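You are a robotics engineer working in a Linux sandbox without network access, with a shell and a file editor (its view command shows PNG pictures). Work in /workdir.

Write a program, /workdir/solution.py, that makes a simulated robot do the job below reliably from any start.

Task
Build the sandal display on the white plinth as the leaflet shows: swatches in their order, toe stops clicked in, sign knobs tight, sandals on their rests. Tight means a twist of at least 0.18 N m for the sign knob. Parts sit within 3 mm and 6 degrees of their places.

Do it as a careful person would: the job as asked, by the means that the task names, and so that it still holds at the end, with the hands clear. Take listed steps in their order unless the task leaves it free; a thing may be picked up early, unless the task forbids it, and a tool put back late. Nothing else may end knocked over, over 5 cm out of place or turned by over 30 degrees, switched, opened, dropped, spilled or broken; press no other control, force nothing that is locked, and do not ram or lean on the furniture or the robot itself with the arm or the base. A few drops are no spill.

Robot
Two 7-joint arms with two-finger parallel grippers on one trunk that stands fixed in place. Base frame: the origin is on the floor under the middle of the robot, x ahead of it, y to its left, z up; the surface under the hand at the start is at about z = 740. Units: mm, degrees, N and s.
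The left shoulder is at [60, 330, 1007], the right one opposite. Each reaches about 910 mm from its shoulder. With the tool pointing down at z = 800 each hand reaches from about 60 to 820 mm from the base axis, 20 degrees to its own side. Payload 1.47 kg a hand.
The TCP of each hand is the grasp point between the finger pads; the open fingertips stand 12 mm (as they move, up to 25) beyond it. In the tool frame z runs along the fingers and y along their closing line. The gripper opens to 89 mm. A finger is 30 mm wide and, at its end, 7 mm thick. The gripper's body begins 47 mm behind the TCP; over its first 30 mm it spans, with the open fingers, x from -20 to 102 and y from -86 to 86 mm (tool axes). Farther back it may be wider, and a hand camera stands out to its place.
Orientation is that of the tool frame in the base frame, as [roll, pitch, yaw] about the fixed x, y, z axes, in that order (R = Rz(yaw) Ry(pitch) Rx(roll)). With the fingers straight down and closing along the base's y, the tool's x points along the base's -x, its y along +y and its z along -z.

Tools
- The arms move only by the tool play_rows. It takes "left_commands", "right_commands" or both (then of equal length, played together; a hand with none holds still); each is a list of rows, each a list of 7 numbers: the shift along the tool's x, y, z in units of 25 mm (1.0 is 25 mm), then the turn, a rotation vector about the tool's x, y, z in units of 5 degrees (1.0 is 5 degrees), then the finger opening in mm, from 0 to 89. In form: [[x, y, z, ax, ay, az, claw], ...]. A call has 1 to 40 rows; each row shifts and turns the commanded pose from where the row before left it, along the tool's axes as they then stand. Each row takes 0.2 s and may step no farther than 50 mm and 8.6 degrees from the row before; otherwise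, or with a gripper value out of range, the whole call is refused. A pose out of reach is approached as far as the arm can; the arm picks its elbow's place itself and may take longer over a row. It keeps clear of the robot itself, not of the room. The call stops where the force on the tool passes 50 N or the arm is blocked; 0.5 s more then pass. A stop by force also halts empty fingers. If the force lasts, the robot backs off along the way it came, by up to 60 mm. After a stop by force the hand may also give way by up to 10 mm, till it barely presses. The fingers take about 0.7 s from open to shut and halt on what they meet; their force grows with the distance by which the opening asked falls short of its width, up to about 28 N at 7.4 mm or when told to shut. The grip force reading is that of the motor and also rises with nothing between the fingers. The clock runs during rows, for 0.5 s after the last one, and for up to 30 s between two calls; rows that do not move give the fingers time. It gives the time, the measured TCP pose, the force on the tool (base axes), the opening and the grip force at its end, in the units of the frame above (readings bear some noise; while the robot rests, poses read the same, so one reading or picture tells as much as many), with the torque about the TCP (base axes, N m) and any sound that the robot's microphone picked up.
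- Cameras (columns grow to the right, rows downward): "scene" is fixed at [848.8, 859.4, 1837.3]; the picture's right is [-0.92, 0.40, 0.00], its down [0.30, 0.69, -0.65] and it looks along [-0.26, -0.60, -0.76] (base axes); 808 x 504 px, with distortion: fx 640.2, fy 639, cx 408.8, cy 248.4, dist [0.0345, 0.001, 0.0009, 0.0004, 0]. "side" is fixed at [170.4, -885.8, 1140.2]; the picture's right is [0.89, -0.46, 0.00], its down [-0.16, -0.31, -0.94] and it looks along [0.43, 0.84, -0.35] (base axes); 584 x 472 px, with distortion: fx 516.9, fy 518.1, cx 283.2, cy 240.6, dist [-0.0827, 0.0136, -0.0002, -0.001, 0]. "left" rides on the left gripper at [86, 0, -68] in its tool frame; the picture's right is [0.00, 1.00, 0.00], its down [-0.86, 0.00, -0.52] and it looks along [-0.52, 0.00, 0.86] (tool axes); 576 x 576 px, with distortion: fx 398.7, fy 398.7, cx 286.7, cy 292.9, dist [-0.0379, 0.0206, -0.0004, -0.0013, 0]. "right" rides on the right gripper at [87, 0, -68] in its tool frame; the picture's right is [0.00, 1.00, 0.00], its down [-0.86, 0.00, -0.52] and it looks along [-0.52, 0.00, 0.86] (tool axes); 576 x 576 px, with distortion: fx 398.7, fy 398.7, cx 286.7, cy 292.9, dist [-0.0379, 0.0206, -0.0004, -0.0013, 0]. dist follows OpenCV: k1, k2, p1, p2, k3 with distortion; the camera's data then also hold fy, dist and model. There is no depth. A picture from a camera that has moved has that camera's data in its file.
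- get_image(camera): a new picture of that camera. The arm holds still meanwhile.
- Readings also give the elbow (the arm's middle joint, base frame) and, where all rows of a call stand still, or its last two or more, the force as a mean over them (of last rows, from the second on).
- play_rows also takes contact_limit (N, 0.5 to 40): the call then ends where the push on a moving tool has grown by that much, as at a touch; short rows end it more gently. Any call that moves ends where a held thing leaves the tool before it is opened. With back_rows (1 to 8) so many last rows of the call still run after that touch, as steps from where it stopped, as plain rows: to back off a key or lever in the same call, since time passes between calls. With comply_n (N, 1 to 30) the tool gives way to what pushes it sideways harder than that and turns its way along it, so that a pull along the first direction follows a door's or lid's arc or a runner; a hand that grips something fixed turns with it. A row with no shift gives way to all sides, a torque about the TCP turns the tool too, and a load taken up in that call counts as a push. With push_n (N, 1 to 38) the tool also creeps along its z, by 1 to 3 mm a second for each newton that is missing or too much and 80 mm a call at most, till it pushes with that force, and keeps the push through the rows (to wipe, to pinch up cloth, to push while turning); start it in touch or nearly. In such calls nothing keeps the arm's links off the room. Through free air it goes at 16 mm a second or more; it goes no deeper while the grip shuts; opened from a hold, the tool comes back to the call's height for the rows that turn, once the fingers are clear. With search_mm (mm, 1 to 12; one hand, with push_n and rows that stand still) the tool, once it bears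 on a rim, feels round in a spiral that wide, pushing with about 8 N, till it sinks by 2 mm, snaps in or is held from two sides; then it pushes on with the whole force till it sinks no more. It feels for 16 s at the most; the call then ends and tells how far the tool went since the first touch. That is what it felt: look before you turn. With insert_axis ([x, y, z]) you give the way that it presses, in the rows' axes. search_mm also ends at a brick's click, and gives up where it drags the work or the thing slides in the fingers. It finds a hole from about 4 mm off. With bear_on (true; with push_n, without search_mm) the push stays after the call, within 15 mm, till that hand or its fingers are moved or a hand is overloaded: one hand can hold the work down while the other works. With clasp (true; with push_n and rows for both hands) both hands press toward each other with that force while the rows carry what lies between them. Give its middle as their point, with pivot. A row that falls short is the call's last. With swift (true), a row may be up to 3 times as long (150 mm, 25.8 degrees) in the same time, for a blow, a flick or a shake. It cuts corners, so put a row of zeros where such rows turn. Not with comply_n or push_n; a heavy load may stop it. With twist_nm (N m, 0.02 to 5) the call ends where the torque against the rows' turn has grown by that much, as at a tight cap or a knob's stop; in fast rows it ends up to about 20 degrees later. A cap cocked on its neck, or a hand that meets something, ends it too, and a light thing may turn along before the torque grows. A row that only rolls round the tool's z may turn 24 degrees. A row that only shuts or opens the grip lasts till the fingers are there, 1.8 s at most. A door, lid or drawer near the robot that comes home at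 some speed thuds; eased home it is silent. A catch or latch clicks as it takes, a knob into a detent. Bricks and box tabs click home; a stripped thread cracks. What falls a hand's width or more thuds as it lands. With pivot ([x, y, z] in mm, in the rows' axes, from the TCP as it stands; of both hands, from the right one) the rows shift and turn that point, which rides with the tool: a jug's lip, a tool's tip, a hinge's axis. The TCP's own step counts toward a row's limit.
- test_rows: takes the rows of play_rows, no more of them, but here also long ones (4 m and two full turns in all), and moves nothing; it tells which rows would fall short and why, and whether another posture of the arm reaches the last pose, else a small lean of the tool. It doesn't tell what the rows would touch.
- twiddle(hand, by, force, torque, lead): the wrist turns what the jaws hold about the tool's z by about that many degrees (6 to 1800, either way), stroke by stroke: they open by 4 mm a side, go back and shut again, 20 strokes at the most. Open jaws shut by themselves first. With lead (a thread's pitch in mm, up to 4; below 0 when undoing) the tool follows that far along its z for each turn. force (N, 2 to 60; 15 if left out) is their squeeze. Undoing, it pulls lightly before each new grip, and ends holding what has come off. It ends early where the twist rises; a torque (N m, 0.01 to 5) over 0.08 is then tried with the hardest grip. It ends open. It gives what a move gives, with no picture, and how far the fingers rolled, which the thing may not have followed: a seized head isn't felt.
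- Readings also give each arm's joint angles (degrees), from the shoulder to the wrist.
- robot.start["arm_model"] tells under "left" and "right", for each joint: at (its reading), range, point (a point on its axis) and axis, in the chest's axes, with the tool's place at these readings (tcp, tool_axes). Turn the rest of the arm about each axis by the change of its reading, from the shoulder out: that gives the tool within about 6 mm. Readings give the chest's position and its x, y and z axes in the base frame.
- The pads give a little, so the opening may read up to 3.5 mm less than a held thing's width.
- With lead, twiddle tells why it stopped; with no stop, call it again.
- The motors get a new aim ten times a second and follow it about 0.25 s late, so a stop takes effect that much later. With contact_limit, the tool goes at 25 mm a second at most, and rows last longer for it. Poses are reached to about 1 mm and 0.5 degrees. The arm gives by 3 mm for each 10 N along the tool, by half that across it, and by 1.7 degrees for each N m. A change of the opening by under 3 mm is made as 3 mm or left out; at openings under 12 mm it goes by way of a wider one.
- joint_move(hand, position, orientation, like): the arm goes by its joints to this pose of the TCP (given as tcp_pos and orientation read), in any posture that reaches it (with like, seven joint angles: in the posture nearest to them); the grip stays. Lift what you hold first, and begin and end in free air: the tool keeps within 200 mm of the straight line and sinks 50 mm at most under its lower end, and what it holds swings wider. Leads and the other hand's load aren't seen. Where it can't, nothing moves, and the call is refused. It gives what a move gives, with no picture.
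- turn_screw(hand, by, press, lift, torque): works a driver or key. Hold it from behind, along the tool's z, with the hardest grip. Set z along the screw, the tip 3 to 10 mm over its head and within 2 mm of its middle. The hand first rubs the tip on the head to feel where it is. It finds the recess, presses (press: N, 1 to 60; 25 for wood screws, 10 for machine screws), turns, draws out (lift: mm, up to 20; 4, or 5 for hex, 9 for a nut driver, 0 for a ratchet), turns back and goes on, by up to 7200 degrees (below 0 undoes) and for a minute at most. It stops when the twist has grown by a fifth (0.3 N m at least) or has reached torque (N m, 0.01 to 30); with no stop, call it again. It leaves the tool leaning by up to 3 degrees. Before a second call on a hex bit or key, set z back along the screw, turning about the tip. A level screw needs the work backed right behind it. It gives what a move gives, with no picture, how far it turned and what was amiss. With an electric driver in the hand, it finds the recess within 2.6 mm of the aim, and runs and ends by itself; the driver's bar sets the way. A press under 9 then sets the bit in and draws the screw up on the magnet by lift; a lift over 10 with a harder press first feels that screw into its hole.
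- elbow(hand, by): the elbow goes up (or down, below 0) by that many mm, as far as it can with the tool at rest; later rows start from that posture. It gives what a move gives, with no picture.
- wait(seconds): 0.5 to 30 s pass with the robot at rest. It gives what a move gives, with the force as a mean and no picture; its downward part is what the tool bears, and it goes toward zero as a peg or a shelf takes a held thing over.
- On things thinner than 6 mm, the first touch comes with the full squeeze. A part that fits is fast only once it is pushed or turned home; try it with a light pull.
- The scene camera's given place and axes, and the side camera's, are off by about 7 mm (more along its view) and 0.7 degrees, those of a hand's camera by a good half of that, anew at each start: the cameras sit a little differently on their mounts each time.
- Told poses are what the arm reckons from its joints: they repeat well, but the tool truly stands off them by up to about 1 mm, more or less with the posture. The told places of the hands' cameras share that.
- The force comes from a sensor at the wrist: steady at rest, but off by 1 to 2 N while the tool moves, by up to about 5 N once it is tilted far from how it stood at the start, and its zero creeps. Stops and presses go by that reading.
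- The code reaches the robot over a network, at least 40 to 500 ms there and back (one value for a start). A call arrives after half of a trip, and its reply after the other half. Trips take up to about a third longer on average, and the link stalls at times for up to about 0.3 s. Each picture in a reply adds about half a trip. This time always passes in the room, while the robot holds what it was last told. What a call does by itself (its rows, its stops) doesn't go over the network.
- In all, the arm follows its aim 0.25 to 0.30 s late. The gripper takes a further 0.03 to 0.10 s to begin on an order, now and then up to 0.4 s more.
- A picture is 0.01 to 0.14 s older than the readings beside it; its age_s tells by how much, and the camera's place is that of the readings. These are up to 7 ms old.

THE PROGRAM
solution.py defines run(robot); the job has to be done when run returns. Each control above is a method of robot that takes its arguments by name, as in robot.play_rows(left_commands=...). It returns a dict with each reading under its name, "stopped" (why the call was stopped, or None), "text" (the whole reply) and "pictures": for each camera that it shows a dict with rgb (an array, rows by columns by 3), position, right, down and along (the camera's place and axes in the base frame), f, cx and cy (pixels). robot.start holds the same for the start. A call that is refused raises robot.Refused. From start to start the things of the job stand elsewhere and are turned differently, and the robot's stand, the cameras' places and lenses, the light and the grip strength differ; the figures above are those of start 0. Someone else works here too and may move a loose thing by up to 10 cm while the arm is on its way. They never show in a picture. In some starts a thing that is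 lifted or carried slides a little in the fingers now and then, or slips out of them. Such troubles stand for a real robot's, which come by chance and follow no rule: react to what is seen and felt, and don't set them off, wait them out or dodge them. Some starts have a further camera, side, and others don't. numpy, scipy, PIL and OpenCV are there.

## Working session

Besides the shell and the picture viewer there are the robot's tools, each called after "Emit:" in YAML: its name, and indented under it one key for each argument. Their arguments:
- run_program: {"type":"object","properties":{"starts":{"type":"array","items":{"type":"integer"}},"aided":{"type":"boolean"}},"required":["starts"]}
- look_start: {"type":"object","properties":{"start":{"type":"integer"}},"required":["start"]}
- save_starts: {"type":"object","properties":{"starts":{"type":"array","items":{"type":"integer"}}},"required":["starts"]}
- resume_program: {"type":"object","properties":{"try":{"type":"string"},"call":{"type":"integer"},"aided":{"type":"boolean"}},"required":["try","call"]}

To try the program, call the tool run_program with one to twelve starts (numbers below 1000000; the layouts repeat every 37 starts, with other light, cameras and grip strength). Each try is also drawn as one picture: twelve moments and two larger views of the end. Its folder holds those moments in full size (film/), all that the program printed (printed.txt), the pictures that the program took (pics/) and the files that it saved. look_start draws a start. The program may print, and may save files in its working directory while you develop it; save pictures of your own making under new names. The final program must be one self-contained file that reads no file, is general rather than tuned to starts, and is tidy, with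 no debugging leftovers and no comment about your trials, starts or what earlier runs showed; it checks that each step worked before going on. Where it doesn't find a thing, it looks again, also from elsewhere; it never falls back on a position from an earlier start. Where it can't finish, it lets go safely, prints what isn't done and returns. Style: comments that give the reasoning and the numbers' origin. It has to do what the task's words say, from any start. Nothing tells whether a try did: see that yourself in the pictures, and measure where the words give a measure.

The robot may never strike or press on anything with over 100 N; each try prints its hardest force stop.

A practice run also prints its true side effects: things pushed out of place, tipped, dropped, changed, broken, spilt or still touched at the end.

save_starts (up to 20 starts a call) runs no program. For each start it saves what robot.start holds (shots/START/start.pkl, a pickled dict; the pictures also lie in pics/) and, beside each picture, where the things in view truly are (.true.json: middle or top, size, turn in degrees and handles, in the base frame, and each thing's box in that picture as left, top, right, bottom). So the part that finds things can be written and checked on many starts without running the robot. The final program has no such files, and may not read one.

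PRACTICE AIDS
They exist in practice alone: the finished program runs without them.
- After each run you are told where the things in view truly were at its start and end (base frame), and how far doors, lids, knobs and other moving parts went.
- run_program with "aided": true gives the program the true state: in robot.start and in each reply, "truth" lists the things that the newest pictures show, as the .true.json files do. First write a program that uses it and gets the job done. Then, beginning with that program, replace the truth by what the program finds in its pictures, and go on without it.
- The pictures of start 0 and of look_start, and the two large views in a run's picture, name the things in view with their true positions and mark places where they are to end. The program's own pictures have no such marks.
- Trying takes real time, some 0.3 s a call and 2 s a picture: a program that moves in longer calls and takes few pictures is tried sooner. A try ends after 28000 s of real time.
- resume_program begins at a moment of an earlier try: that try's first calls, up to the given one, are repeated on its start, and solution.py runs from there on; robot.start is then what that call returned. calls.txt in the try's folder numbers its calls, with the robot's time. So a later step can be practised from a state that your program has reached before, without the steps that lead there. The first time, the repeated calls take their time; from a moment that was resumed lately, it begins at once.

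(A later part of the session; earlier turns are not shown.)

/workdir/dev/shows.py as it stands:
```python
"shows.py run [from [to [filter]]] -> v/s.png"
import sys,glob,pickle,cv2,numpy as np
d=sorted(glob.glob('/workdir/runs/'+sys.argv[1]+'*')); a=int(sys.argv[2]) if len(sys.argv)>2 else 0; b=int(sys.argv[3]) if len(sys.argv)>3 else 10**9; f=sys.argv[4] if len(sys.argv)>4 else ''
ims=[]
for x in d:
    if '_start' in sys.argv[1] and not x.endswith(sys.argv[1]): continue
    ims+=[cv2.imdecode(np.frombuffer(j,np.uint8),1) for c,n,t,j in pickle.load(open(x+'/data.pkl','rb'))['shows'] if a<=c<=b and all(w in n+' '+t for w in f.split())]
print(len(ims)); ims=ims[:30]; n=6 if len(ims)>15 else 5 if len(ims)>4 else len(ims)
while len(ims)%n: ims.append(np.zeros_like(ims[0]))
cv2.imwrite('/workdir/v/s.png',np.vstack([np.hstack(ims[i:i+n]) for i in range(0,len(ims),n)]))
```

View /workdir/runs/045_start353/film.png

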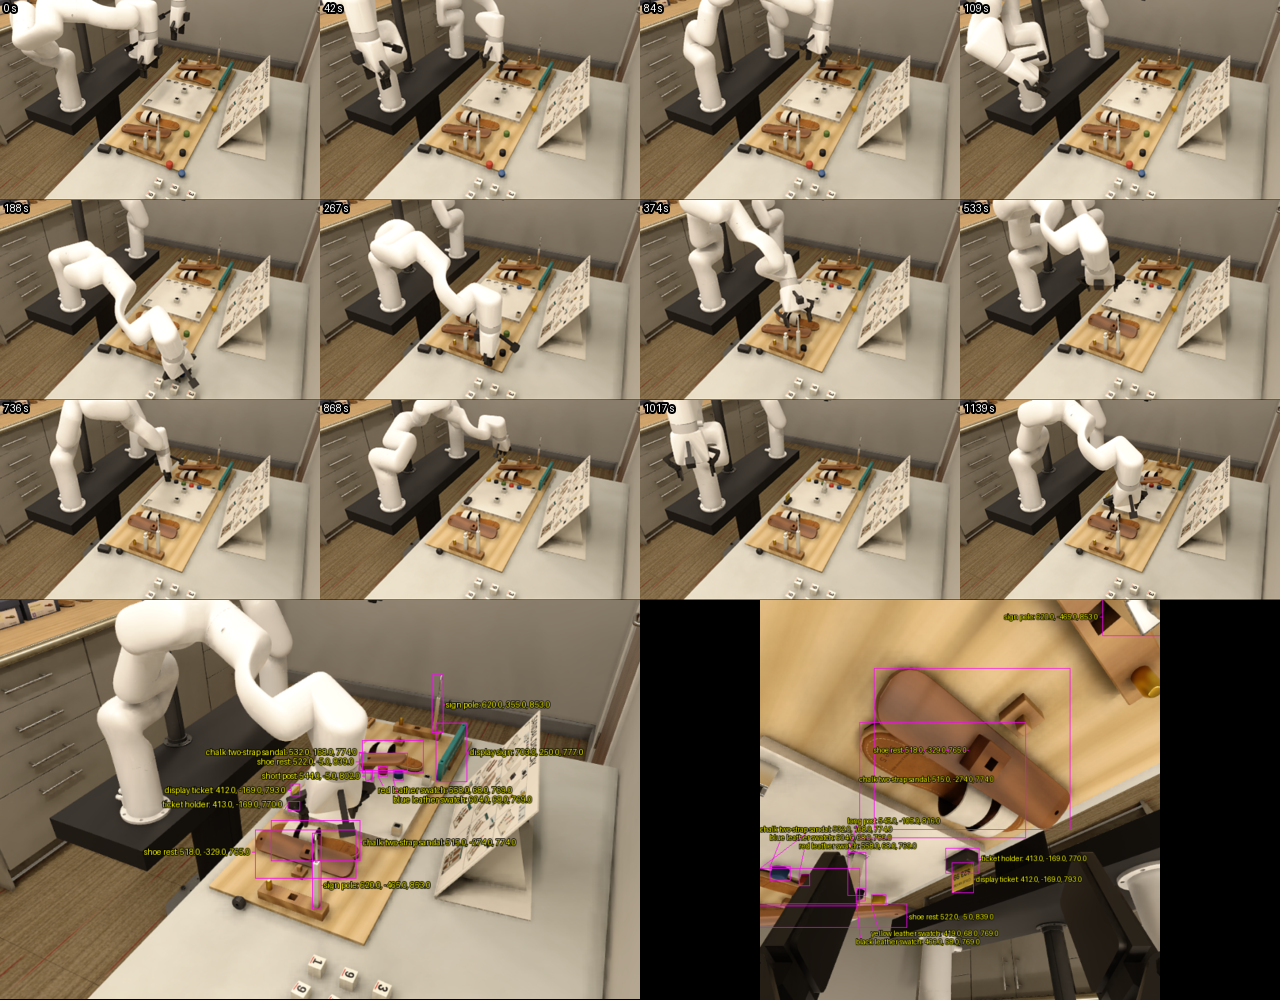

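```bash
cd /workdir && sed -n '/===== 3/,/===== 5/p' runs/045_start353/log.txt | cut -c1-220 | head -200
```

```text
 167  283 ===== 3 swatch 3 of 5
 173  289 examine green swatch [('green swatch', 0.84, 1), ('green swatch', 0.82, 1)]
 173  289 doubles [234. 212.]
 173  289 located green swatch (array([ 130.7, -246.2,   -3.3]), 0.6, 3.0, '{err [ 0.3 -0.   0.3] tilt 1/0 yaw 3/157}')
 173  289 miss green swatch 403.4 -7.3 0.6 {err [ 0.3 -0.   0.3] tilt 1/0 yaw 3/157}
 174  289 plan green swatch right 2.0 grip 26 [ 0.  0. 38.] 0 open 42.0 headings -12 -15 way True
 177  295 confirm green swatch 0.75 226.02 [0.2 0.  0.1] [ 0.1 -0.2  0. ]
 179  300 gripped green swatch 25.5 26 {err [ 0.4 -0.   0.4] tilt 0/0 yaw -12/157}
 180  300   load 0.1
 183  306 in hand green swatch 0.7 0.71 200 sunk 0.7 0.4 {err [0.3 1.5 0.7] tilt 0/1 yaw -15/154} {err [0.1 0.4 0.1] tilt 1/1 yaw -15/154}
 185  309   touch 8.0 of 8.0 [0.6 0.8 8. ] [0.4 0.2 0.6]
 186  311   give 2.2 [-0.8  0.9  2.2]
 187  312   seated 1.0 [-0.3  0.9  1. ] [-0.3  2.3  0.5]
 190  315 confirm green swatch 0.73 129.48 [-0.8 -0.3  0.2] [-0.2 -0.   0.1]
 190  315 miss green swatch 0.9 0.2 0.2 {err [ 0.4  0.2 -0.3] tilt 0/0 yaw -15/154}
 190  315 ===== 4 swatch 4 of 5
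 199  329 examine black swatch [('black swatch', 0.02, 1)]
 202  333 examine black swatch [('black swatch', 0.02, 1)]
 208  341 plinth 0.81 [-0.  -0.5 -0. ] -0.0
 218  359 search black swatch [(0.52, array([  78., -369.,   -4.])), (0.31, array([ 259., -579.,  -11.])), (0.26, array([ 137., -519.,  -15.])), (0.23, array([  82., -369.,   15.]))]
 227  381 examine black swatch [('black swatch', 0.59, 2), ('black swatch', 0.57, 3), ('right sign knob', 0.47, 19)]
 227  381 doubles [105.  78.]
 227  381 located black swatch (array([  78.1, -369.3,   -3.5]), 2.6, -94.3, '{err [ 0.7 -0.2 -0. ] tilt 3/0 yaw -94/91}')
 227  381 miss black swatch 516.2 -7.6 2.6 {err [ 0.7 -0.2 -0. ] tilt 3/0 yaw -94/91}
 233  413 examine right shoe rest [('right shoe rest', 0.57, 10)]
 233  413 located right shoe rest (array([ -30.8, -326.8,   19.5]), 10.0, 2.1, '{err [ 1.8 -1.7  3.1] tilt 10/3 yaw 2/-180}')
 234  413 plan right shoe rest right 4.0 grip 54 [ 3.2  0.  38.1] 10 open 70.0 headings 20 99 way True
 237  419 confirm right shoe rest 0.47 1367.59 [-1.8 -0.4 -1.3] [-0.2  2.6  0.8]
 241  426 gripped right shoe rest 54.3 54 {err [ 1.  -2.3  2.7] tilt 9/3 yaw 3/-180}
 242  427   load 1.0
 246  434 in hand right shoe rest 0.37 0.45 957 sunk 0.4 -0.8 {err [0.6 0.9 2.8] tilt 1/10 yaw 90/-92} {err [0.9 0.9 2.4] tilt 0/10 yaw 90/-92}
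 251  441   touch -0.3 of 0.0 [-0.2  0.3 -0.3] [ 0.  -0.1  0.5]
 251  441   seated -0.3 [-0.2  0.3 -0.3] [ 0.  -0.1  0.5]
 254  444 confirm right shoe rest 0.46 1367.87 [ 3.  -2.  -0.5] [-0.9 -0.  -1.3]
 254  444 miss black swatch 516.2 -7.6 2.6 {err [ 0.7 -0.2 -0. ] tilt 3/0 yaw -94/91}
 255  444 plan black swatch right 8.8 grip 26 [ 0.5  0.  38.9] 15 open 42.0 headings 68 45 way True
 258  449 confirm black swatch 0.47 238.17 [-0.   0.   0.2] [ 0. -0.  0.]
 262  455 gripped black swatch 25.5 26 {err [ 0.7 -0.1  0.2] tilt 3/0 yaw 86/91}
 263  457   load 0.2
 266  461 in hand black swatch 0.59 0.59 187 sunk 0.0 -0.9 {err [-0.9  0.3  0.1] tilt 0/2 yaw 45/51} {err [-0.3 -0.1  0.1] tilt 1/2 yaw 45/51}
 271  468   touch 7.2 of 8.0 [-0.1  0.3  7.2] [-0.1  0.1  0.1]
 272  470   give 6.8 [-0.6  0.5  6.8]
 273  472     > play_rows stopped in row 4 (right hand): it sank and bears again, or is held from two sides; the commanded pose is now the measured one ['the right tool went since the first touch: [0.3, -0.3, -6.4]']
 273  472   search 0.7 [-0.4  0.2  0.7]
 273  472   seated 0.7 [-0.4  0.2  0.7] [0.1 0.9 0.4]
 276  475 confirm black swatch 0.77 131.33 [ 0.3 -0.6  0.2] [-0.1 -0.   0.1]
 276  475 miss black swatch 0.6 0.2 0.1 {err [ 0.5 -1.2 -0.3] tilt 0/0 yaw 45/51}
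 282  483 examine right shoe rest [('right shoe rest', 0.76, 2), ('right shoe rest', 0.74, 2), ('right shoe rest', 0.43, 8), ('right shoe rest', 0.41, 19)]
 282  483 doubles [561. 364.]
 282  483 located right shoe rest (array([ 152. , -300.7,    6. ]), 2.0, 89.1, '{err [0.6 0.5 0.6] tilt 2/2 yaw 89/-91}')
 282  483 miss right shoe rest 185.8 -13.4 86.7 {err [0.6 0.5 0.6] tilt 2/2 yaw 89/-91}
 283  483 plan right shoe rest right 2.7 grip 54 [ 3.2  0.  38.1] 10 open 70.0 headings 96 20 way True
 286  489 confirm right shoe rest 0.77 1302.01 [0.1 0.1 0.1] [-0.  0.  0.]
 289  494 gripped right shoe rest 54.3 54 {err [0.8 0.7 0.7] tilt 2/2 yaw 89/-91}
 290  496   load 0.5
 294  502 in hand right shoe rest 0.49 0.53 965 sunk 0.2 0.5 {err [0.2 0.1 0.6] tilt 10/10 yaw 3/-177} {err [ 0.3 -0.7  0.3] tilt 10/10 yaw 3/-177}
 295  504   slid by touch 11.83
 297  507   touch 0.1 of 0 [0.3 0.7 0.1] [-0.1 -0.2  0.1]
 297  507   seated 0.1 [0.3 0.7 0.1] [-0.1 -0.2  0.1]
 300  509 confirm right shoe rest 0.01 1269.44 [ 0. -0. -0.] [-0. -0. -0.]
 306  516 examine right shoe rest [('right shoe rest', 0.04, 10)]
 309  521 examine right shoe rest [('right shoe rest', 0.04, 10)]
 315  528 plinth 0.88 [ 0.5 -0.2 -0. ] 0.0
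 324  540 search right shoe rest [(0.44, array([ -26., -271.,    4.])), (0.29, array([ -43., -271.,    4.])), (0.27, array([   8., -271.,    3.])), (0.19, array([-108., -271.,    3.]))]
 331  559 examine right shoe rest [('right shoe rest', 0.42, 139), ('right shoe rest', 0.34, 148), ('right shoe rest', 0.25, 168)]
 331  559 doubles [  17. -104.]
 331  559 located right shoe rest (array([ -26.7, -271.4,    3.4]), 139.0, -6.7, '{err [ 0.9 -0.4 -0.1] tilt 139/139 yaw -7/173}')
 331  559 miss right shoe rest 56.3 -16.1 150.2 {err [ 0.9 -0.4 -0.1] tilt 139/139 yaw -7/173}
 331  559 meeting offers 0
 337  568 examine right sandal [('right sandal', 0.76, 0), ('right sandal', 0.2, 5), ('right sandal', 0.16, 5)]
 337  568 located right sandal (array([ -29.5, -220. ,   13.8]), 0.4, -0.3, '{err [ 1.4 -0.3  0.2] tilt 0/0 yaw -0/-180}')
 337  568 TROUBLE no grip brings the right shoe rest to its place
 337  568 miss right shoe rest 56.3 -16.1 150.2 {err [ 0.9 -0.4 -0.1] tilt 139/139 yaw -7/173}
 337  568 meeting offers 0
 343  576 examine right sandal [('right sandal', 0.79, 1)]
 343  576 located right sandal (array([ -30.1, -220.2,   13.3]), 0.6, -0.2, '{err [ 0.9 -0.5 -0.3] tilt 1/0 yaw -0/-180}')
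 343  576 TROUBLE no grip brings the right shoe rest to its place
 349  582 plinth 0.78 [-0.3 -0.1 -0. ] 0.02
 355  590 examine right shoe rest [('right shoe rest', 0.44, 139), ('right shoe rest', 0.34, 149), ('right shoe rest', 0.26, 168), ('right shoe rest', 0.16, 15)]
 355  590 doubles [ 37. -74.]
 355  590 located right shoe rest (array([ -26.3, -270.7,    3.7]), 139.0, -6.6, '{err [1.2 0.2 0.2] tilt 139/139 yaw -7/173}')
 355  590 miss right shoe rest 56.9 -15.8 150.2 {err [1.2 0.2 0.2] tilt 139/139 yaw -7/173}
 355  590 meeting offers 3
 358  595 plan right shoe rest left 35.1 grip 8 [ 40.  -31.1  29.3] 90 open 13.0 headings -37 -179 way True
 361  601 confirm right shoe rest 0.53 716.23 [ 0.6 -0.2 -0.5] [ 1.6 -0.1 -0. ]
 364  606 gripped right shoe rest 8.8 8 {err [1.9 0.6 0.1] tilt 137/139 yaw -7/173}
 365  608   load 0.5
 368  614     > play_rows  ["left hand out of reach, approached as far as the arm can: row 7 (row 7: the arm would meet the robot's body; short by 8.0 mm and 3.0 degrees)"]
 368  614 TROUBLE the left arm did not get there: it fell short
 374  624 in hand right shoe rest 0.38 0.47 460 sunk 0.7 -1.0 {err [3.1 0.9 1.3] tilt 138/138 yaw -7/173} {err [3.1 0.4 0.8] tilt 138/138 yaw -7/173}
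 379  630   touch 0.5 of 0 [ 0.  -0.8  0.5] [ 2.  -0.3  1.1]
 379  630   seated 0.5 [ 0.  -0.8  0.5] [ 2.  -0.3  1.1]
 385  640     > elbow  ['left hand out of reach, approached as far as the arm can: row 1']
 385  640 untwist left [-170.   33.  139.  116.  -21.   90.   70.] 0 40.0
 397  655 examine right shoe rest [('right shoe rest', 0.47, 145), ('right shoe rest', 0.39, 153), ('right shoe rest', 0.27, 154), ('right shoe rest', 0.17, 25)]
 397  655 doubles [137. -35.]
 397  655 located right shoe rest (array([ -26.9, -273.5,    1.1]), 145.1, -6.0, '{err [ 1.6 -0.5 -0.3] tilt 145/145 yaw -6/174}')
 397  655 miss right shoe rest 55.0 -18.3 156.6 {err [ 1.6 -0.5 -0.3] tilt 145/145 yaw -6/174}
 397  655 meeting offers 0
 403  664 examine right sandal [('right sandal', 0.75, 1)]
 403  664 located right sandal (array([ -30.4, -219.2,   13.4]), 0.8, 0.8, '{err [ 0.6 -0.4 -0.2] tilt 1/0 yaw 1/-179}')
 403  664 TROUBLE no grip brings the right shoe rest to its place
 409  670 plinth 0.8 [-0.3 -0.7 -0. ] -0.01
 415  678 examine right shoe rest [('right shoe rest', 0.49, 145), ('right shoe rest', 0.4, 154), ('right shoe rest', 0.27, 154), ('right shoe rest', 0.16, 22)]
 415  678 doubles [169. -24.]
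 415  678 located right shoe rest (array([ -26.9, -273.6,    1.1]), 145.1, -6.0, '{err [ 1.6 -0.6 -0.3] tilt 145/145 yaw -6/174}')
 415  678 miss right shoe rest 54.9 -18.4 156.5 {err [ 1.6 -0.6 -0.3] tilt 145/145 yaw -6/174}
 415  678 meeting offers 0
 421  688 examine right sandal [('right sandal', 0.74, 1)]
 421  688 located right sandal (array([ -30.3, -219.1,   13.5]), 0.8, 0.7, '{err [ 0.7 -0.3 -0. ] tilt 1/0 yaw 1/-179}')
 421  688 TROUBLE no grip brings the right shoe rest to its place
 421  688 miss right shoe rest 54.9 -18.4 156.5 {err [ 1.6 -0.6 -0.3] tilt 145/145 yaw -6/174}
 421  688 meeting offers 0
 427  694 examine right sandal [('right sandal', 0.79, 1)]
 427  694 located right sandal (array([ -30.8, -219.3,   13.4]), 0.7, 0.8, '{err [ 0.2 -0.6 -0.1] tilt 1/0 yaw 1/-179}')
 427  694 TROUBLE no grip brings the right shoe rest to its place
 427  694 ===== 5 swatch 5 of 5
```

```bash
cd /workdir && wc -l src/* && cat src/i_porter.py
```

```text
    17 src/0_head.py
   152 src/a_geometry.py
   270 src/b_models.py
   346 src/c_vision.py
   133 src/d_body.py
   361 src/e_arm.py
   407 src/f_parts.py
   438 src/h_bench.py
   594 src/i_porter.py
   386 src/j_builder.py
    14 src/z_run.py
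  3118 total


# ----------------------------------------------------------------------------------------------
# Carrying: choosing a grip that suits both ends of the way, picking up, and setting in.
# ----------------------------------------------------------------------------------------------

APPROACH = 45.0        # back along the fingers; from there the hand camera has the part in mid-picture
HOVER = 14.0           # between a carried part and the mouth of its seat
TOUCH = 3.5            # N; the force reading wavers by up to 2 N while the tool moves


class Place:
    """Where a part is to go: equally good poses in a frame, or on another part, its base.

    It goes in along its z by depth. Where it is wobbly, rubbing round on the rim would shift the seat
    or swivel the part in the fingers; where it yields, not even a touch is felt. A fine fit is only
    tried from upright. settles is how the part sinks when it is let go, and lean how many degrees it
    may then be off (the task allows 6)."""

    onward, in_air = 0.0, False
    within = 2.8                               # mm, where there is no seat

    def __init__(self, poses, depth=0.0, base=None, frame=np.eye(4), wobbly=False, yields=False, fine=False,
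                 settles=np.eye(4), lean=5.5):
        self.poses, self.depth, self.base, self.frame = poses, depth, base, frame
        self.wobbly, self.yields, self.fine, self.settles, self.lean = wobbly, yields, fine, settles, lean

    def goals(self):
        return (self.base.pose if self.base else self.frame) @ self.poses

    def has(self, part):
        """The task allows 3 mm. In a seat, all that counts is that the part is down in it."""
        goal = self.goals()[0] @ self.settles
        off, turn = part.miss(goal)
        if self.depth and part.turns == 4:     # a thin bar's turn shows poorly, and its square socket sets it
            turn = angle(part.pose[:3, 2], goal[:3, 2])
        proud = (part.middle() - apply(goal, part.shape.middle))[2]
        down = proud < np.clip(0.55 * self.depth, 2.5, 4)
        log('miss', part.name, round(off, 1), round(proud, 1), round(turn, 1), truth_error(part))  #DEV
        return off < (4.5 if self.depth else self.within) and down and turn < self.lean


class Stopover(Place):
    """Poses at which a part can be gripped anew: lying somewhere, or in mid-air by the other hand.

    onward is what the rest of the way then costs, for each arm that brings it, pose and grip."""

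    def __init__(self, poses, onward=0.0, in_air=False):
        super().__init__(poses)
        self.onward, self.in_air = onward, in_air


def stand_off(arm, tools, hand, obstacles):
    """For each tool pose, the shift to where it is approached from, and whether that is free.

    That is back along the fingers, or straight up where the arm cannot reach so far back."""
    back = -APPROACH * tools[:, :3, 2]
    back[np.isinf(Posture(arm.shoulder, shifted(tools, back)).strain())] = APPROACH * Z
    gaps, strain = arm.room(shifted(tools, back), hand, obstacles)
    return back, (gaps > 2.5) & np.isfinite(strain)


class Prices:
    """For each pose of a part and each of some grips: the tool's pose, heading and stand-off, how far
    the fingers can open there, and a cost in seconds. slacks are openings beyond the part, with costs."""

    def __init__(self, arm, holds, tools, slacks, obstacles):
        self.tools = tools
        widths, size = np.array([grip.width for grip in holds]), self.tools.shape[:2]
        posture = Posture(arm.shoulder, self.tools.reshape(-1, 4, 4))
        self.heading = arm.bearing(self.tools[..., :3, 3]) + posture.roll.reshape(size)
        self.cost, self.opening, self.back = np.full(size, np.inf), np.zeros(size), np.zeros(size + (3,))
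        strain = posture.strain().reshape(size)
        for width, (slack, extra) in itertools.product(set(widths), slacks):
            todo = np.isfinite(strain) & (self.tools[..., 2, 2] < 0.1) & (widths == width) & np.isinf(self.cost)
            gaps = np.zeros(size)
            gaps[todo] = arm.room(self.tools[todo], hand_boxes(width, width + slack), obstacles)[0]
            todo &= gaps > 1.8
            self.back[todo], free = stand_off(arm, self.tools[todo], hand_boxes(width + slack), obstacles)
            self.cost[todo] = np.where(free, (extra + 8 * strain + 2 * ramp(gaps, 6, 1.8))[todo], np.inf)
            self.opening[todo] = width + slack

    def like(self, i, k):
        """Which entries have the tool turned within 25 degrees of that entry's."""
        return np.einsum('...ij,ij', self.tools[..., :3, :3], self.tools[i, k, :3, :3]) > 1 + 2 * np.cos(np.radians(25))


class Errand:
    """One planned pick and place."""

    def __init__(self, arm, part, grip, opening, way, back, place, choice):
        self.arm, self.part, self.grip, self.opening, self.way, self.back = arm, part, grip, opening, way, back
        self.place, self.choice = place, choice


def way_in(goal, depth):
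    """The direction out of a seat; on a flat top that is simply up."""
    return goal[:3, 2] if depth else Z


def cheapest(costs, count):
    order = np.argsort(costs)[:count]
    return order[np.isfinite(costs[order])]


class Porter(Bench):
    def taking(self, part, poses, holds):
        """Each arm's prices for gripping the part at some poses."""
        tools = poses[:, None] @ np.array([grip.tool for grip in holds])
        holding = [grown(arm.own_boxes(), 10) for arm in self.arms if arm.part]
        obstacles, slacks = np.vstack([self.surroundings([part])] + holding), ((16, 0), (8, 4), (5, 10))
        return [Prices(arm, holds, tools, () if arm.part else slacks, obstacles) for arm in self.arms]

    def giving(self, part, place, holds):
        """Each arm's prices for setting the part in, and for each goal the shift to where it hovers first."""
        tools = place.goals()[:, None] @ np.array([grip.tool for grip in holds])
        above = np.array([way_in(goal, place.depth) for goal in place.goals()]) * (place.depth + HOVER)
        giving = [Prices(arm, holds, tools, ((10, 0),), self.surroundings([part])) for arm in self.arms]
        for arm, prices in zip(self.arms, giving):
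            hovering = Posture(arm.shoulder, shifted(tools, above[:, None]).reshape(-1, 4, 4))
            prices.cost += 4 * hovering.strain().reshape(tools.shape[:2]) + [grip.cost for grip in holds]
        return giving, above

    def plan(self, part, place, limit=np.inf):
        """The cheapest errand that brings a part to a place, or None."""
        as_it_lies = isinstance(place, Stopover) and abs(angle(place.poses[0, :3, 2], Z) - part.tilt()) < 45
        starts, holds = part.pose @ part.alike(), part.grips + (part.rough_grips if as_it_lies else [])
        taking, (giving, above) = self.taking(part, starts, holds), self.giving(part, place, holds)
        # The hand turns by 40 degrees a second, and a change of arms takes a few seconds.
        total = np.array([(a.cost + np.abs(a.heading - arm.stance().heading) / 80 + 4 * self.parked(arm))[:, None]
                          + b.cost + np.abs(a.heading[:, None] - b.heading) / 40
                          for arm, a, b in zip(self.arms, taking, giving)]) + place.onward
        for attempt in range(16):
            side, i, j, k = np.unravel_index(total.argmin(), total.shape)
            if not total[side, i, j, k] < limit:
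                return None
            arm, grip, opening = self.use(self.arms[side]), holds[k], taking[side].opening[i, k]
            if attempt == 8:
                self.unwind(arm)
            pick, put, back = taking[side].tools[i, k], giving[side].tools[j, k], taking[side].back[i, k]
            tries = 200 if attempt > 2 else 0
            way = self.way_to(arm, shifted(pick, back), opening, tries)
            log('plan', part.name, arm.name, round(total[side, i, j, k], 1), 'grip', grip.width, grip.tool[:3, 3], round(angle(grip.tool[:3, 2], -Z)), 'open', opening, 'headings', round(taking[side].heading[i, k]), round(giving[side].heading[j, k]), 'way', bool(way))  #DEV
            if not way:
                total[side] += 6 * taking[side].like(i, k)[:, None]
                total[side, i, :, k] = np.inf
            elif self.can_carry(arm, part, grip, way, pick, put, above[j], tries):
                part.pose = starts[i]
                return Errand(arm, part, grip, opening, way, back, place, j)
            else:
                total[side] += 6 * giving[side].like(j, k)
                total[side, i, j, k] = np.inf
        return None

    def can_carry(self, arm, part, grip, way, pick, put, above, tries):
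        obstacles = self.surroundings([part]) if self.other(arm).part else self.obstacles(arm, [part])
        hand = np.vstack([hand_boxes(grip.width), moved(part.shape.boxes, inverse(grip.tool))])
        lift = self.lift_needed(arm, pick, hand, obstacles)
        passed = np.array([shifted(pick, (way[-1].p - pick[:3, 3]) / 2),
                           shifted(put, above / 2), backed(put, APPROACH / 2)])
        if lift is None or arm.room(passed, hand_boxes(grip.width + 8), obstacles)[0].min() < 1.5:
            log('  no lift or passage', lift)  #DEV
            return False
        down = Stance.near(pick, way[-1].heading)
        for hover in arm.stances(shifted(put, above)):
            ends = down.at(down.p + Z * lift), hover, hand, hand, obstacles
            onward = arm.route(*ends) or arm.detour(*ends, tries)
            # While the other hand still holds the part, test_rows would find that arm in the way.
            if onward and arm.reaches(way + [down] + ([] if self.other(arm).part else onward + [hover.at(put[:3, 3])])):
                return True
        log('  no onward', bool(onward))  #DEV
        return False

    @staticmethod
    def lift_needed(arm, tool, hand, obstacles):
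        """How far the hand must rise till its load is out of any hole and clear of its neighbours."""
        heights = np.arange(15, 140, 5.0)
        clear = arm.room(shifted(tool, heights[:, None] * Z), hand, obstacles)[0] >= 7
        return heights[clear.argmax()] if clear.any() else None

    def resting_poses(self, part, lie, goal):
        """Poses of all headings at up to three free, flat spots on the way to the goal.

        A part that is laid on its side may be let go 5 mm early, which leaves room for the fingertips."""
        body = (corners(part.shape.boxes).reshape(-1, 3) - part.shape.middle) @ lie.T
        long, wide = np.abs(body[:, :2]).max(0)
        x, y = np.mgrid[-150:320:15, -450:451:15].reshape(2, -1)
        floor, turns = floor_height(x, y), spin(np.arange(0, 360, 15)[:, None] * Z)
        rim = np.vstack([oblong(long * share + 8, wide + 8, 0) for share in (0.5, 1)]) @ np.swapaxes(turns, 1, 2)
        under_rim = floor_height(x[:, None, None] + rim[..., 0], y[:, None, None] + rim[..., 1])
        flat, spots = (under_rim == floor[:, None, None]).all(2), self.kit @ pose(np.c_[x, y, floor][:, None], turns)
        # Room is wanted above for the hand, and lower down from the row of wells and from the recess.
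        hollows = np.vstack([box((-140, 75), (108, 136), (0, 6)), box((-145, -119), (-140, -88), (0, 6))])
        around, room = self.surroundings([part]), np.zeros(flat.shape)
        layers = ((30, 110), around), ((4, 30), np.vstack([around[FLOORS:], moved(hollows, self.kit)]))
        room[flat] = np.minimum(*(clearance(moved(box((-long, long), (-wide, wide), heights), spots[flat]), obstacles)
                                  for heights, obstacles in layers))
        points, ends = spots[:, 0, :3, 3], (part.middle(), goal[:3, 3])
        far = np.max([np.linalg.norm(points - self.arms[int(end[1] < 0)].shoulder, axis=1) for end in ends], axis=0)
        away = [np.linalg.norm(points - end, axis=1) for end in ends]
        cost = (np.where(away[0] > 40, np.maximum(far, 560) + 0.2 * sum(away), np.inf)[:, None]
                - np.where(room > 10, 8 * room, -np.inf))
        poses = []
        for _ in range(3):
            apart = np.linalg.norm(points - points[cost.min(1).argmin()], axis=1)[:, None]
            near = np.where(apart < 35, cost, np.inf)
            poses += [spots[i, k] for k, i in enumerate(near.argmin(0)) if np.isfinite(near[i, k])]
            cost = np.where(apart < 70, np.inf, cost)
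        height = 5 * (abs(lie[2, 2]) < 0.5) - body[:, 2].min()
        return np.reshape(poses, (-1, 4, 4)) @ pose(Z * height, lie) @ pose(-part.shape.middle)

    def last_grips(self, part, place, slant=0):
        """For each arm, the best 20 of the grips with at least that slant that can set the part in, and their costs."""
        slanted = np.array([angle(grip.tool[:3, 2], -Z) >= slant for grip in part.grips])
        costs = [np.where(slanted, prices.cost.min(0), np.inf) for prices in self.giving(part, place, part.grips)[0]]
        return [([part.grips[k] for k in cheapest(cost, 20)], cost[cheapest(cost, 20)]) for cost in costs]

    def lying_stopover(self, part, place):
        """Where a bar, which does not stand by itself, can be laid so that it can be taken at a slant."""
        poses = self.resting_poses(part, spin(Y * 90), place.goals()[0])
        poses = poses[:, None] @ pose(R=spin([UP, Z * 180]))
        onward = np.full(len(poses), np.inf)
        for side, (holds, costs) in enumerate(self.last_grips(part, place, 40)):
            if holds:
                prices = self.taking(part, shifted(poses, -5 * Z).reshape(-1, 4, 4), holds)[side]
                onward = np.minimum(onward, (prices.cost + costs).reshape(len(poses), -1).min(1))
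        return Stopover(poses.reshape(-1, 4, 4), np.repeat(onward, 2)[:, None])

    def meeting(self, part, place):
        """Poses in mid-air, tried at random, in which the other hand can take the part as it needs it."""
        def strains(arm, tools):
            strain = Posture(arm.shoulder, tools.reshape(-1, 4, 4)).strain().reshape(tools.shape[:-2])
            return np.where(tools[..., 2, 2] < 0.05, 8 * strain + 2 * tools[..., 2, 2], np.inf)

        def sweep(grip, tool):
            """What the hand takes up as it comes to a grip or leaves it."""
            return np.vstack([moved(hand_boxes(grip.width, grip.width + 16), backed(tool, mm)) for mm in (0, APPROACH)])

        points = self.dice.uniform((360, -160, self.kit[2, 3] + 170), (500, 160, self.kit[2, 3] + 300), (1500, 3))
        poses = pose(points, Rotation.random(len(points), self.dice).as_matrix()) @ pose(-part.shape.middle)
        firsts, lasts = self.taking(part, part.pose @ part.alike(), part.grips), self.last_grips(part, place)
        offers = []
        for side, giver in enumerate(self.arms):
            taker, (holds, costs) = self.other(giver), lasts[1 - side]
< truncated lines 257-325 >
...idth + 3) if grip.rough else grip.width
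        arm.held = pose((inverse(arm.tool()) @ tool)[:3, 3] * (1, 0, 1)) @ inverse(grip.tool)
        if not arm.holds():
            self.let_go(arm, errand.opening)
            raise Trouble(f'the fingers did not get the {part.name}')
        return unloaded

    def pick(self, errand):
        arm, part = errand.arm, errand.part
        unloaded = self.close_in(errand)
        taken_from, part.pose, part.missed = arm.tool() @ arm.held, None, 0
        lift = self.lift_needed(arm, arm.tool(), arm.hand(), self.obstacles(arm)) or 60.0
        source = Place(taken_from[None], max(lift - 12, 0) if angle(taken_from[:3, 2], Z) < 8 else 0)
        arm.fallback, arm.seats = (source, 0), [taken_from] if source.depth else []
        if arm.shift(Z * lift, mm=12)['stopped'] or not arm.holds():
            raise Trouble(f'the {part.name} did not come along')
        log('  load', unloaded - arm.read('contact_force')[2])  #DEV
        if unloaded - arm.read('contact_force')[2] > 5:        # no part weighs half as much
            arm.straight_to(taken_from @ inverse(arm.held), mm=4)
            self.let_go(arm, errand.opening)
            raise Trouble(f'the {part.name} is wedged and lifts what it stands in')

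    def pass_on(self, errand, place):
        """Hold the part out to the other hand; returns that hand's errand."""
        giver, part = errand.arm, errand.part
        self.go(giver, errand.place.goals()[errand.choice] @ inverse(giver.held))
        self.check_hold(giver, self.snap(giver))
        part.pose = giver.tool() @ giver.held
        errand = self.plan(part, place)
        if not errand:
            raise Trouble(f'the other hand cannot take the {part.name} over')
        self.close_in(errand)
        errand.arm.fallback, errand.arm.seats = (place, errand.choice), []
        self.let_go(giver, giver.span + 10)
        with contextlib.suppress(Trouble):     # the other hand may get away even if this one has to stay
            self.park(giver)
        part.pose = None
        return errand

    def check_hold(self, arm, view):
        """See whether the held part has slid down or swivelled between the pads, and if so, refit it.

        The hand camera sees it from one side only, so only a change that shows across the line of sight
        counts. Returns whether the picture bears out how the part is thought to sit."""
        part, before, across = arm.part, view.tool @ arm.held, view.tool[:3, 1]
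        if not arm.holds():
            raise Trouble(f'the {part.name} has slipped out')
        down = unit(across * across[2] - Z)
        axes = np.c_[np.cross(across, down), across, down]
        firm_share = fit(part.shape, before, [view], (), (0.3, 0.3, 0.3, 0.3, 0.4, 0.3), (6, 4, 3, 2, 2), axes)[1]
        sliding = (0.3, 0.3, 4, 0.3, 3, 0.3)
        free, share, length = fit(part.shape, before, [view], (), sliding, (24, 16, 10, 5, 3, 2, 2), axes)
        sunk = (apply(free, part.shape.middle) - apply(before, part.shape.middle)) @ down
        log('in hand', part.name, round(firm_share, 2), round(share, 2), round(length), 'sunk', round(sunk, 1), round(across @ spin_of(free[:3, :3] @ before[:3, :3].T), 1), truth_error(part, before), truth_error(part, free))  #DEV
        show(part, free, view, self, 'hand %.2f' % share)  #DEV
        DEV['views'][-1]['held'] = (part.name, arm.held) if 'DEV' in globals() else 0  #DEV
        if length > 60 and share > max(0.5, firm_share + 0.17):
            points = part.shape.points[visible_edges(part.shape, free, view, ())[0]]
            old, new = apply(before, points), apply(free, points)
            shown = np.sqrt((np.cross(new - old, unit(old - view.eye)) ** 2).sum(1).mean())
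            if shown > max(1.5 if sunk > 0 else 3, abs(sunk) / 2.3):
                log('  SLID', shown)  #DEV
                arm.held = inverse(view.tool) @ free
                return True
        return firm_share > 0.36

    def inspect_hold(self, arm):
        """Find out how a long part sits in the hand, with a second picture from the other hand, taken side on."""
        arm.shift(Z * 25, mm=12)
        part, other, tool, views = arm.part, self.other(arm), arm.tool(), [self.snap(arm)]
        across, before = tool[:3, 1], tool @ arm.held

        def side_on(sight, tools):
            return 0.3 * np.minimum(angle(sight, across - 0.6 * Z), angle(sight, -across - 0.6 * Z))

        part.pose = before
        with contextlib.suppress(Trouble):
            views.append(self.look(other, *framing(part.shape, before), side_on, [part], leans=(-35, -20, -5, 60, 75)))
        with contextlib.suppress(Trouble):
            self.park(other)
        part.pose, pads, things = None, apply(tool, Z * 12), self.things([part])
        starts = [shifted(turned(before, spin(across * swivel + np.cross(across, Z) * cant), pads), -Z * sunk)
                  for sunk, swivel, cant in itertools.product((0, 8, 16, 24), (0, 10, -10), (0, 6, -6))]
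        T, share, _ = best_fit(part.shape, starts, views, things, (5, 5, 8, 6, 6, 3), (20, 12, 8, 5, 3, 2, 2))
        firm_share = fit(part.shape, before, views, things, (0.7, 0.7, 0.7, 0.3, 0.3, 0.3), (4, 3, 2, 2))[1]
        log('inspect', part.name, round(firm_share, 2), round(share, 2), truth_error(part, before), truth_error(part, T))  #DEV
        for view in views: show(part, T, view, self, 'inspect %.2f' % share)  #DEV
        if len(views) == 2 and share > max(part.proof, firm_share + 0.08):
            arm.held = inverse(tool) @ T

    def put(self, arm, place, choice):
        """Carry the held part to a place, set it in and let go."""
        part = arm.part
        arm.seats = arm.seats[:1] + ([place.goals()[0]] if place.depth else [])

        def aim():
            goal = place.goals()[choice]
            return goal @ inverse(arm.held), way_in(goal, place.depth)

        def hover():
            tool, axis = aim()
            return shifted(tool, axis * (place.depth + HOVER))

        self.go(arm, hover())
        for attempt in range(3):
            view = self.snap(arm)
            doubtful = not self.check_hold(arm, view) or attempt == 1
            if place.base:
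                view.others = np.vstack([view.others, moved(part.shape.boxes, view.tool @ arm.held)])
                self.confirm(place.base, view, place.base.play)
            if doubtful and place.depth and part.shape.size.max() > 60:
                self.inspect_hold(arm)
                self.go(arm, hover())
            # A part may have slid in the fingers unseen, so it counts as in once it is well down.
            # The look after letting go decides, and a closer one if there is any doubt.
            short = self.lower(arm, *aim(), place)
            if short < (min(0.55 * place.depth, 7) if place.depth else 9):
                self.let_go(arm, arm.span + 10)
                part.pose = place.goals()[choice] @ place.settles
                part.sure = short < 1.6 and part.tilt() < 30 and self.confirm(part, self.snap(arm), more=0.14)
                return
            arm.straight_to(hover(), mm=12)
        raise Trouble(f'the {part.name} does not go into its place')

    def lower(self, arm, tool, axis, place):
        """Bring the tool down along the axis to a pose, feeling for the mouth of the seat.

        Returns how far the part stays short of its seat."""
        def short():
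            return (arm.tool() - tool)[:3, 3] @ axis

        def descend(to, mm, limit=TOUCH):
            arm.shift(axis * (to - short()), mm, contact_limit=limit)
            if not arm.holds():
                raise Trouble(f'the {arm.part.name} has slipped out')

        def enters():
            descend(0 if place.yields else depth - 6, 1.5)
            log('  touch', round(short(), 1), 'of', depth, (arm.tool() - tool)[:3, 3], arm.read('contact_force'))  #DEV
            return short() < depth - 3 and not (place.yields and self.toe_height(arm, place.base) < level - 1.3)

        def allow_for_slide():
            """A touch above the mouth is on its rim: the part has slid down in the fingers by so much."""
            slid = short() - depth
            if slid > 1:
                log('  slid by touch', slid)  #DEV
                arm.held = shifted(arm.held, -slid * axis @ tool[:3, :3])
                tool[:3, 3] += slid * axis

        depth = place.depth
        if arm.straight_to(shifted(tool, axis * (depth + 4)), mm=8, contact_limit=6)['stopped']:
            allow_for_slide()
        arm.settle(shifted(tool, axis * (depth + 4)))
        level = self.toe_height(arm, place.base) if place.yields else None
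        entered = enters() or not depth
        allow_for_slide()
        if place.wobbly:
            # Taps in rings, 1.1 mm apart: somewhat less than the play of the pins in their holes.
            taps = list(np.vstack([ring(1.1 * k, 0, count=6 * k) for k in (1, 2, 3, 4)]) @ spin(swing(Z, axis)).T)
            while taps and not entered:
                arm.shift(axis * (depth + 2.5 - short()))
                arm.settle(shifted(tool, axis * (depth + 2.5) + taps.pop(0)))
                entered = enters()
            if not entered:
                return depth
        elif not entered:
            # A chamfer leads the part in if the hand gives way; the spiral might drag the loose board.
            arm.press(-axis, 8, comply_n=2)
            log('  give', round(short(), 1), (arm.tool() - tool)[:3, 3])  #DEV
            if short() > depth - 3:
                arm.press(-axis, 9, search_mm=4)
                log('  search', round(short(), 1), (arm.tool() - tool)[:3, 3])  #DEV
        if depth > 6 and 1.5 < short() < depth - 3:
            descend(-3, 4 if depth > 12 else 1.5, 5)
            if short() > min(0.55 * depth, 7):
                arm.press(-axis, 11, search_mm=1.5)
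        log('  seated', round(short(), 1), (arm.tool() - tool)[:3, 3], arm.read('contact_force'))  #DEV
        return short()

    def straddle(self, part, T, up=0.0):
        """Bring open fingers to both sides of a part, as if it were at that pose. Returns their arm, or None."""
        seen, part.pose = part.pose, T
        errand = self.plan(part, Place(T[None]))
        if not errand:
            part.pose = seen
            return None
        arm, tool = errand.arm, shifted(part.pose @ errand.grip.tool, Z * up)
        arm.follow(errand.way, errand.opening)
        arm.straight_to(tool, mm=6, contact_limit=6)
        arm.settle(tool)
        return arm

    def toe_height(self, arm, base):
        """A rest's toe gives way to 2 N, so only a picture tells that a pin has missed its hole."""
        view = self.snap(arm)
        view.others = np.vstack([view.others, moved(arm.part.shape.boxes, view.tool @ arm.held)])
        nodding = (0.2, 0.5, 1, 0.5, 3, 1)
        T, share, _ = fit(base.shape, base.pose, [view], self.things([base]), nodding, (16, 10, 5, 3, 2, 2))
        log('  toe', round(share, 2), apply(T, TOE_HOLE) - apply(base.pose, TOE_HOLE))  #DEV
        show(base, T, view, self, 'toe %.2f' % share)  #DEV
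        if share < base.proof:
            raise Trouble(f'the {base.name} is not where it was')
        return apply(T, TOE_HOLE)[2]

    def let_go(self, arm, opening):
        arm.part.pose, arm.part = arm.tool() @ arm.held, None
        arm.grip(max(opening, 14))             # under 12 mm the fingers go by way of a wider opening
        self.withdraw(arm)

    @staticmethod
    def withdraw(arm):
        tool = arm.tool()
        arm.straight_to(shifted(tool, stand_off(arm, tool[None], arm.hand(), ())[0][0]), mm=20)

    def recover(self):
        """After trouble: put back what is still held, and note where anything else was lost."""
        for arm in self.arms:
            if arm.part and arm.holds():
                with contextlib.suppress(Trouble):
                    self.use(arm)
                    arm.part.pose = None
                    arm.shift(Z * (self.lift_needed(arm, arm.tool(), arm.hand(), self.obstacles(arm)) or 30), mm=12)
                    self.put(arm, *arm.fallback)
                log('could not put back') if arm.part else 0  #DEV
            if arm.part:
                part, at = arm.part, apply(arm.tool() @ arm.held, arm.part.shape.middle)
                if arm.holds():
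                    arm.shift(Z * -300, mm=5, contact_limit=TOUCH)
                self.let_go(arm, arm.span + 16)
                part.lose(at, arm.seats)

    def lay_aside(self, part):
        """No grip gets at a part: if a rest or a sandal that still waits on the board hangs over it, lay that aside.

        Returns that one and the place that it came from."""
        for cover in self.parts:
            if (cover is not part and cover.pose is not None and cover.turns == 1 and cover.shape.size.max() > 100
                    and floor_height(*apply(inverse(self.kit), cover.middle())[:2]) < 0
                    and clearance(moved(part.shape.boxes, shifted(part.pose, Z * 15))[None], cover.boxes())[0] < 20):
                self.locate(cover)
                spots = self.resting_poses(cover, cover.lies[0], cover.pose)
                errand = len(spots) and self.plan(cover, Stopover(spots))
                if errand:
                    self.pick(errand)
                    source = errand.arm.fallback[0]
                    self.put(errand.arm, errand.place, errand.choice)
                    return cover, source
        raise Trouble(f'no grip brings the {part.name} to its place')

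    def bring(self, part, place):
        """Find a part, carry it to its place and see it there; after any trouble, look and try again."""
        regripped, failures, aside = False, 0, []
        for _ in range(12):
            try:
                if not part.sure:
                    self.locate(part)
                if place.has(part):
                    break
                errand = self.next_errand(part, place, regripped)
                if not errand:
                    aside.append(self.lay_aside(part))
                    continue
                self.pick(errand)
                if errand.place.in_air:
                    errand = self.pass_on(errand, place)
                self.put(errand.arm, errand.place, errand.choice)
                regripped = part.tilt() < 10
            except Trouble as trouble:
                print(f'Setback: {trouble}.')
                log('TROUBLE', trouble)  #DEV
                self.recover()
                failures += 3 if isinstance(trouble, Lost) else 1
                if failures > 5:
                    raise
                if failures % 2 == 0:
                    self.check_plinth()
                    part.sure = False
        else:
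            raise Trouble(f'the {part.name} does not stay in its place')
        for cover, source in aside[::-1]:
            with contextlib.suppress(Trouble):         # it can also be fetched from where it lies when its turn comes
                self.bring(cover, source)
```

```bash
cd /workdir && sed -n 250,330p src/i_porter.py
```

```text
            tools = poses[:, None] @ np.array([tool for _, tool, _ in takes])
            onward = strains(taker, tools) + strains(taker, backed(tools, APPROACH)) + [cost for *_, cost in takes]
            for k in cheapest(firsts[side].cost.min(0) + [grip.cost for grip in part.grips], 30):
                grip = part.grips[k]
                apart = np.where(clearance(hands, sweep(grip, grip.tool)) > 16, onward, np.inf)
                for j in cheapest(apart.min(1) + strains(giver, poses @ grip.tool), 3):
                    bodies = [arm.body(tool, HAND_BOXES) for arm, tool in (
                        (giver, poses[j] @ grip.tool), (taker, backed(tools[j, apart[j].argmin()], APPROACH / 2)))]
                    if clearance(bodies[0][None], bodies[1])[0] > 24:
                        offers.append((side, poses[j], k, apart[j].min()))
        onward = np.full((2, 1, len(offers), len(part.grips)), np.inf)
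        for j, (side, _, k, cost) in enumerate(offers):
            onward[side, 0, j, k] = cost
        log('meeting offers', len(offers))  #DEV
        return Stopover(np.array([offer[1] for offer in offers]), onward, in_air=True)

    def next_errand(self, part, place, regripped):
        """Straight to the place if that is easy; else by way of a stopover, where it is gripped anew. Or None."""
        def choices():
            if not (place.fine and part.tilt() > 10):
                yield place, np.inf if regripped or not part.stands else 28
            if part.stands:
                yield Stopover(self.resting_poses(part, np.eye(3), place.goals()[0])), np.inf
                yield place, np.inf
                for tilt in (90, 180)[:1 + (part.tilt() > 135)]:
                    yield Stopover(self.resting_poses(part, spin(Y * tilt), place.goals()[0])), np.inf
            elif part.turns > 2:
                yield self.lying_stopover(part, place), np.inf
            if part.shape.size.max() > 100:
                yield self.meeting(part, place), np.inf

        for stop_at, limit in choices():
            errand = len(stop_at.poses) and self.plan(part, stop_at, limit)
            if errand:
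                return errand
        return None

    def close_in(self, errand):
        """Go to a part, see that it is still there, and shut the fingers on it.

        Returns the upward force that the wrist read while the hand was still free."""
        arm, part, grip = errand.arm, errand.part, errand.grip
        arm.follow(errand.way, errand.opening)
        planned, part.sure, view = part.pose, False, self.snap(arm)
        unloaded = arm.read('contact_force')[2]
        if not self.confirm(part, view, IN_A_HAND if self.other(arm).part else STANDING):
            # Where a part has gone, none of its edges show. A few may only mean a poor background.
            part.missed += 1
            if part.missed < 2 or fit(part.shape, planned, [view], self.things([part]), STANDING)[1] < part.proof / 2:
                raise Trouble(f'the {part.name} is not where it was')
        off, turn = part.miss(planned)
        if off > 6 or turn > 8:
            raise Trouble(f'the {part.name} has moved')
        tool = part.pose @ grip.tool
        arm.settle(shifted(tool, errand.back), 1.0)
        if not arm.straight_to(tool, mm=6, contact_limit=6)['stopped']:
            arm.settle(tool, 0.8)
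        elif np.linalg.norm((arm.tool() - tool)[:3, 3]) > 2.5:
            self.withdraw(arm)
            raise Trouble(f'the fingers met something at the {part.name}')
        arm.grip(0)
        log('gripped', part.name, arm.width(), grip.width, truth_error(part))  #DEV
        # The pads centre the part and turn it square; along them it stays where it was.
        arm.part, arm.span = part, np.clip(arm.width() + 1, 12, grip.width + 3) if grip.rough else grip.width
        arm.held = pose((inverse(arm.tool()) @ tool)[:3, 3] * (1, 0, 1)) @ inverse(grip.tool)
        if not arm.holds():
            self.let_go(arm, errand.opening)
            raise Trouble(f'the fingers did not get the {part.name}')
        return unloaded

    def pick(self, errand):
        arm, part = errand.arm, errand.part
        unloaded = self.close_in(errand)
        taken_from, part.pose, part.missed = arm.tool() @ arm.held, None, 0
        lift = self.lift_needed(arm, arm.tool(), arm.hand(), self.obstacles(arm)) or 60.0
        source = Place(taken_from[None], max(lift - 12, 0) if angle(taken_from[:3, 2], Z) < 8 else 0)
        arm.fallback, arm.seats = (source, 0), [taken_from] if source.depth else []
        if arm.shift(Z * lift, mm=12)['stopped'] or not arm.holds():
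            raise Trouble(f'the {part.name} did not come along')
        log('  load', unloaded - arm.read('contact_force')[2])  #DEV
        if unloaded - arm.read('contact_force')[2] > 5:        # no part weighs half as much
```

```bash
cd /workdir && python dev/shows.py 045_start353 222 305; ls runs/045_start353 | head; grep -n "=====\|black" runs/044_start353/printed.txt 2>/dev/null | head
```

```text
15
calls.txt
data.pkl
film
film.png
log.txt
pics
printed.txt
solution.py
```

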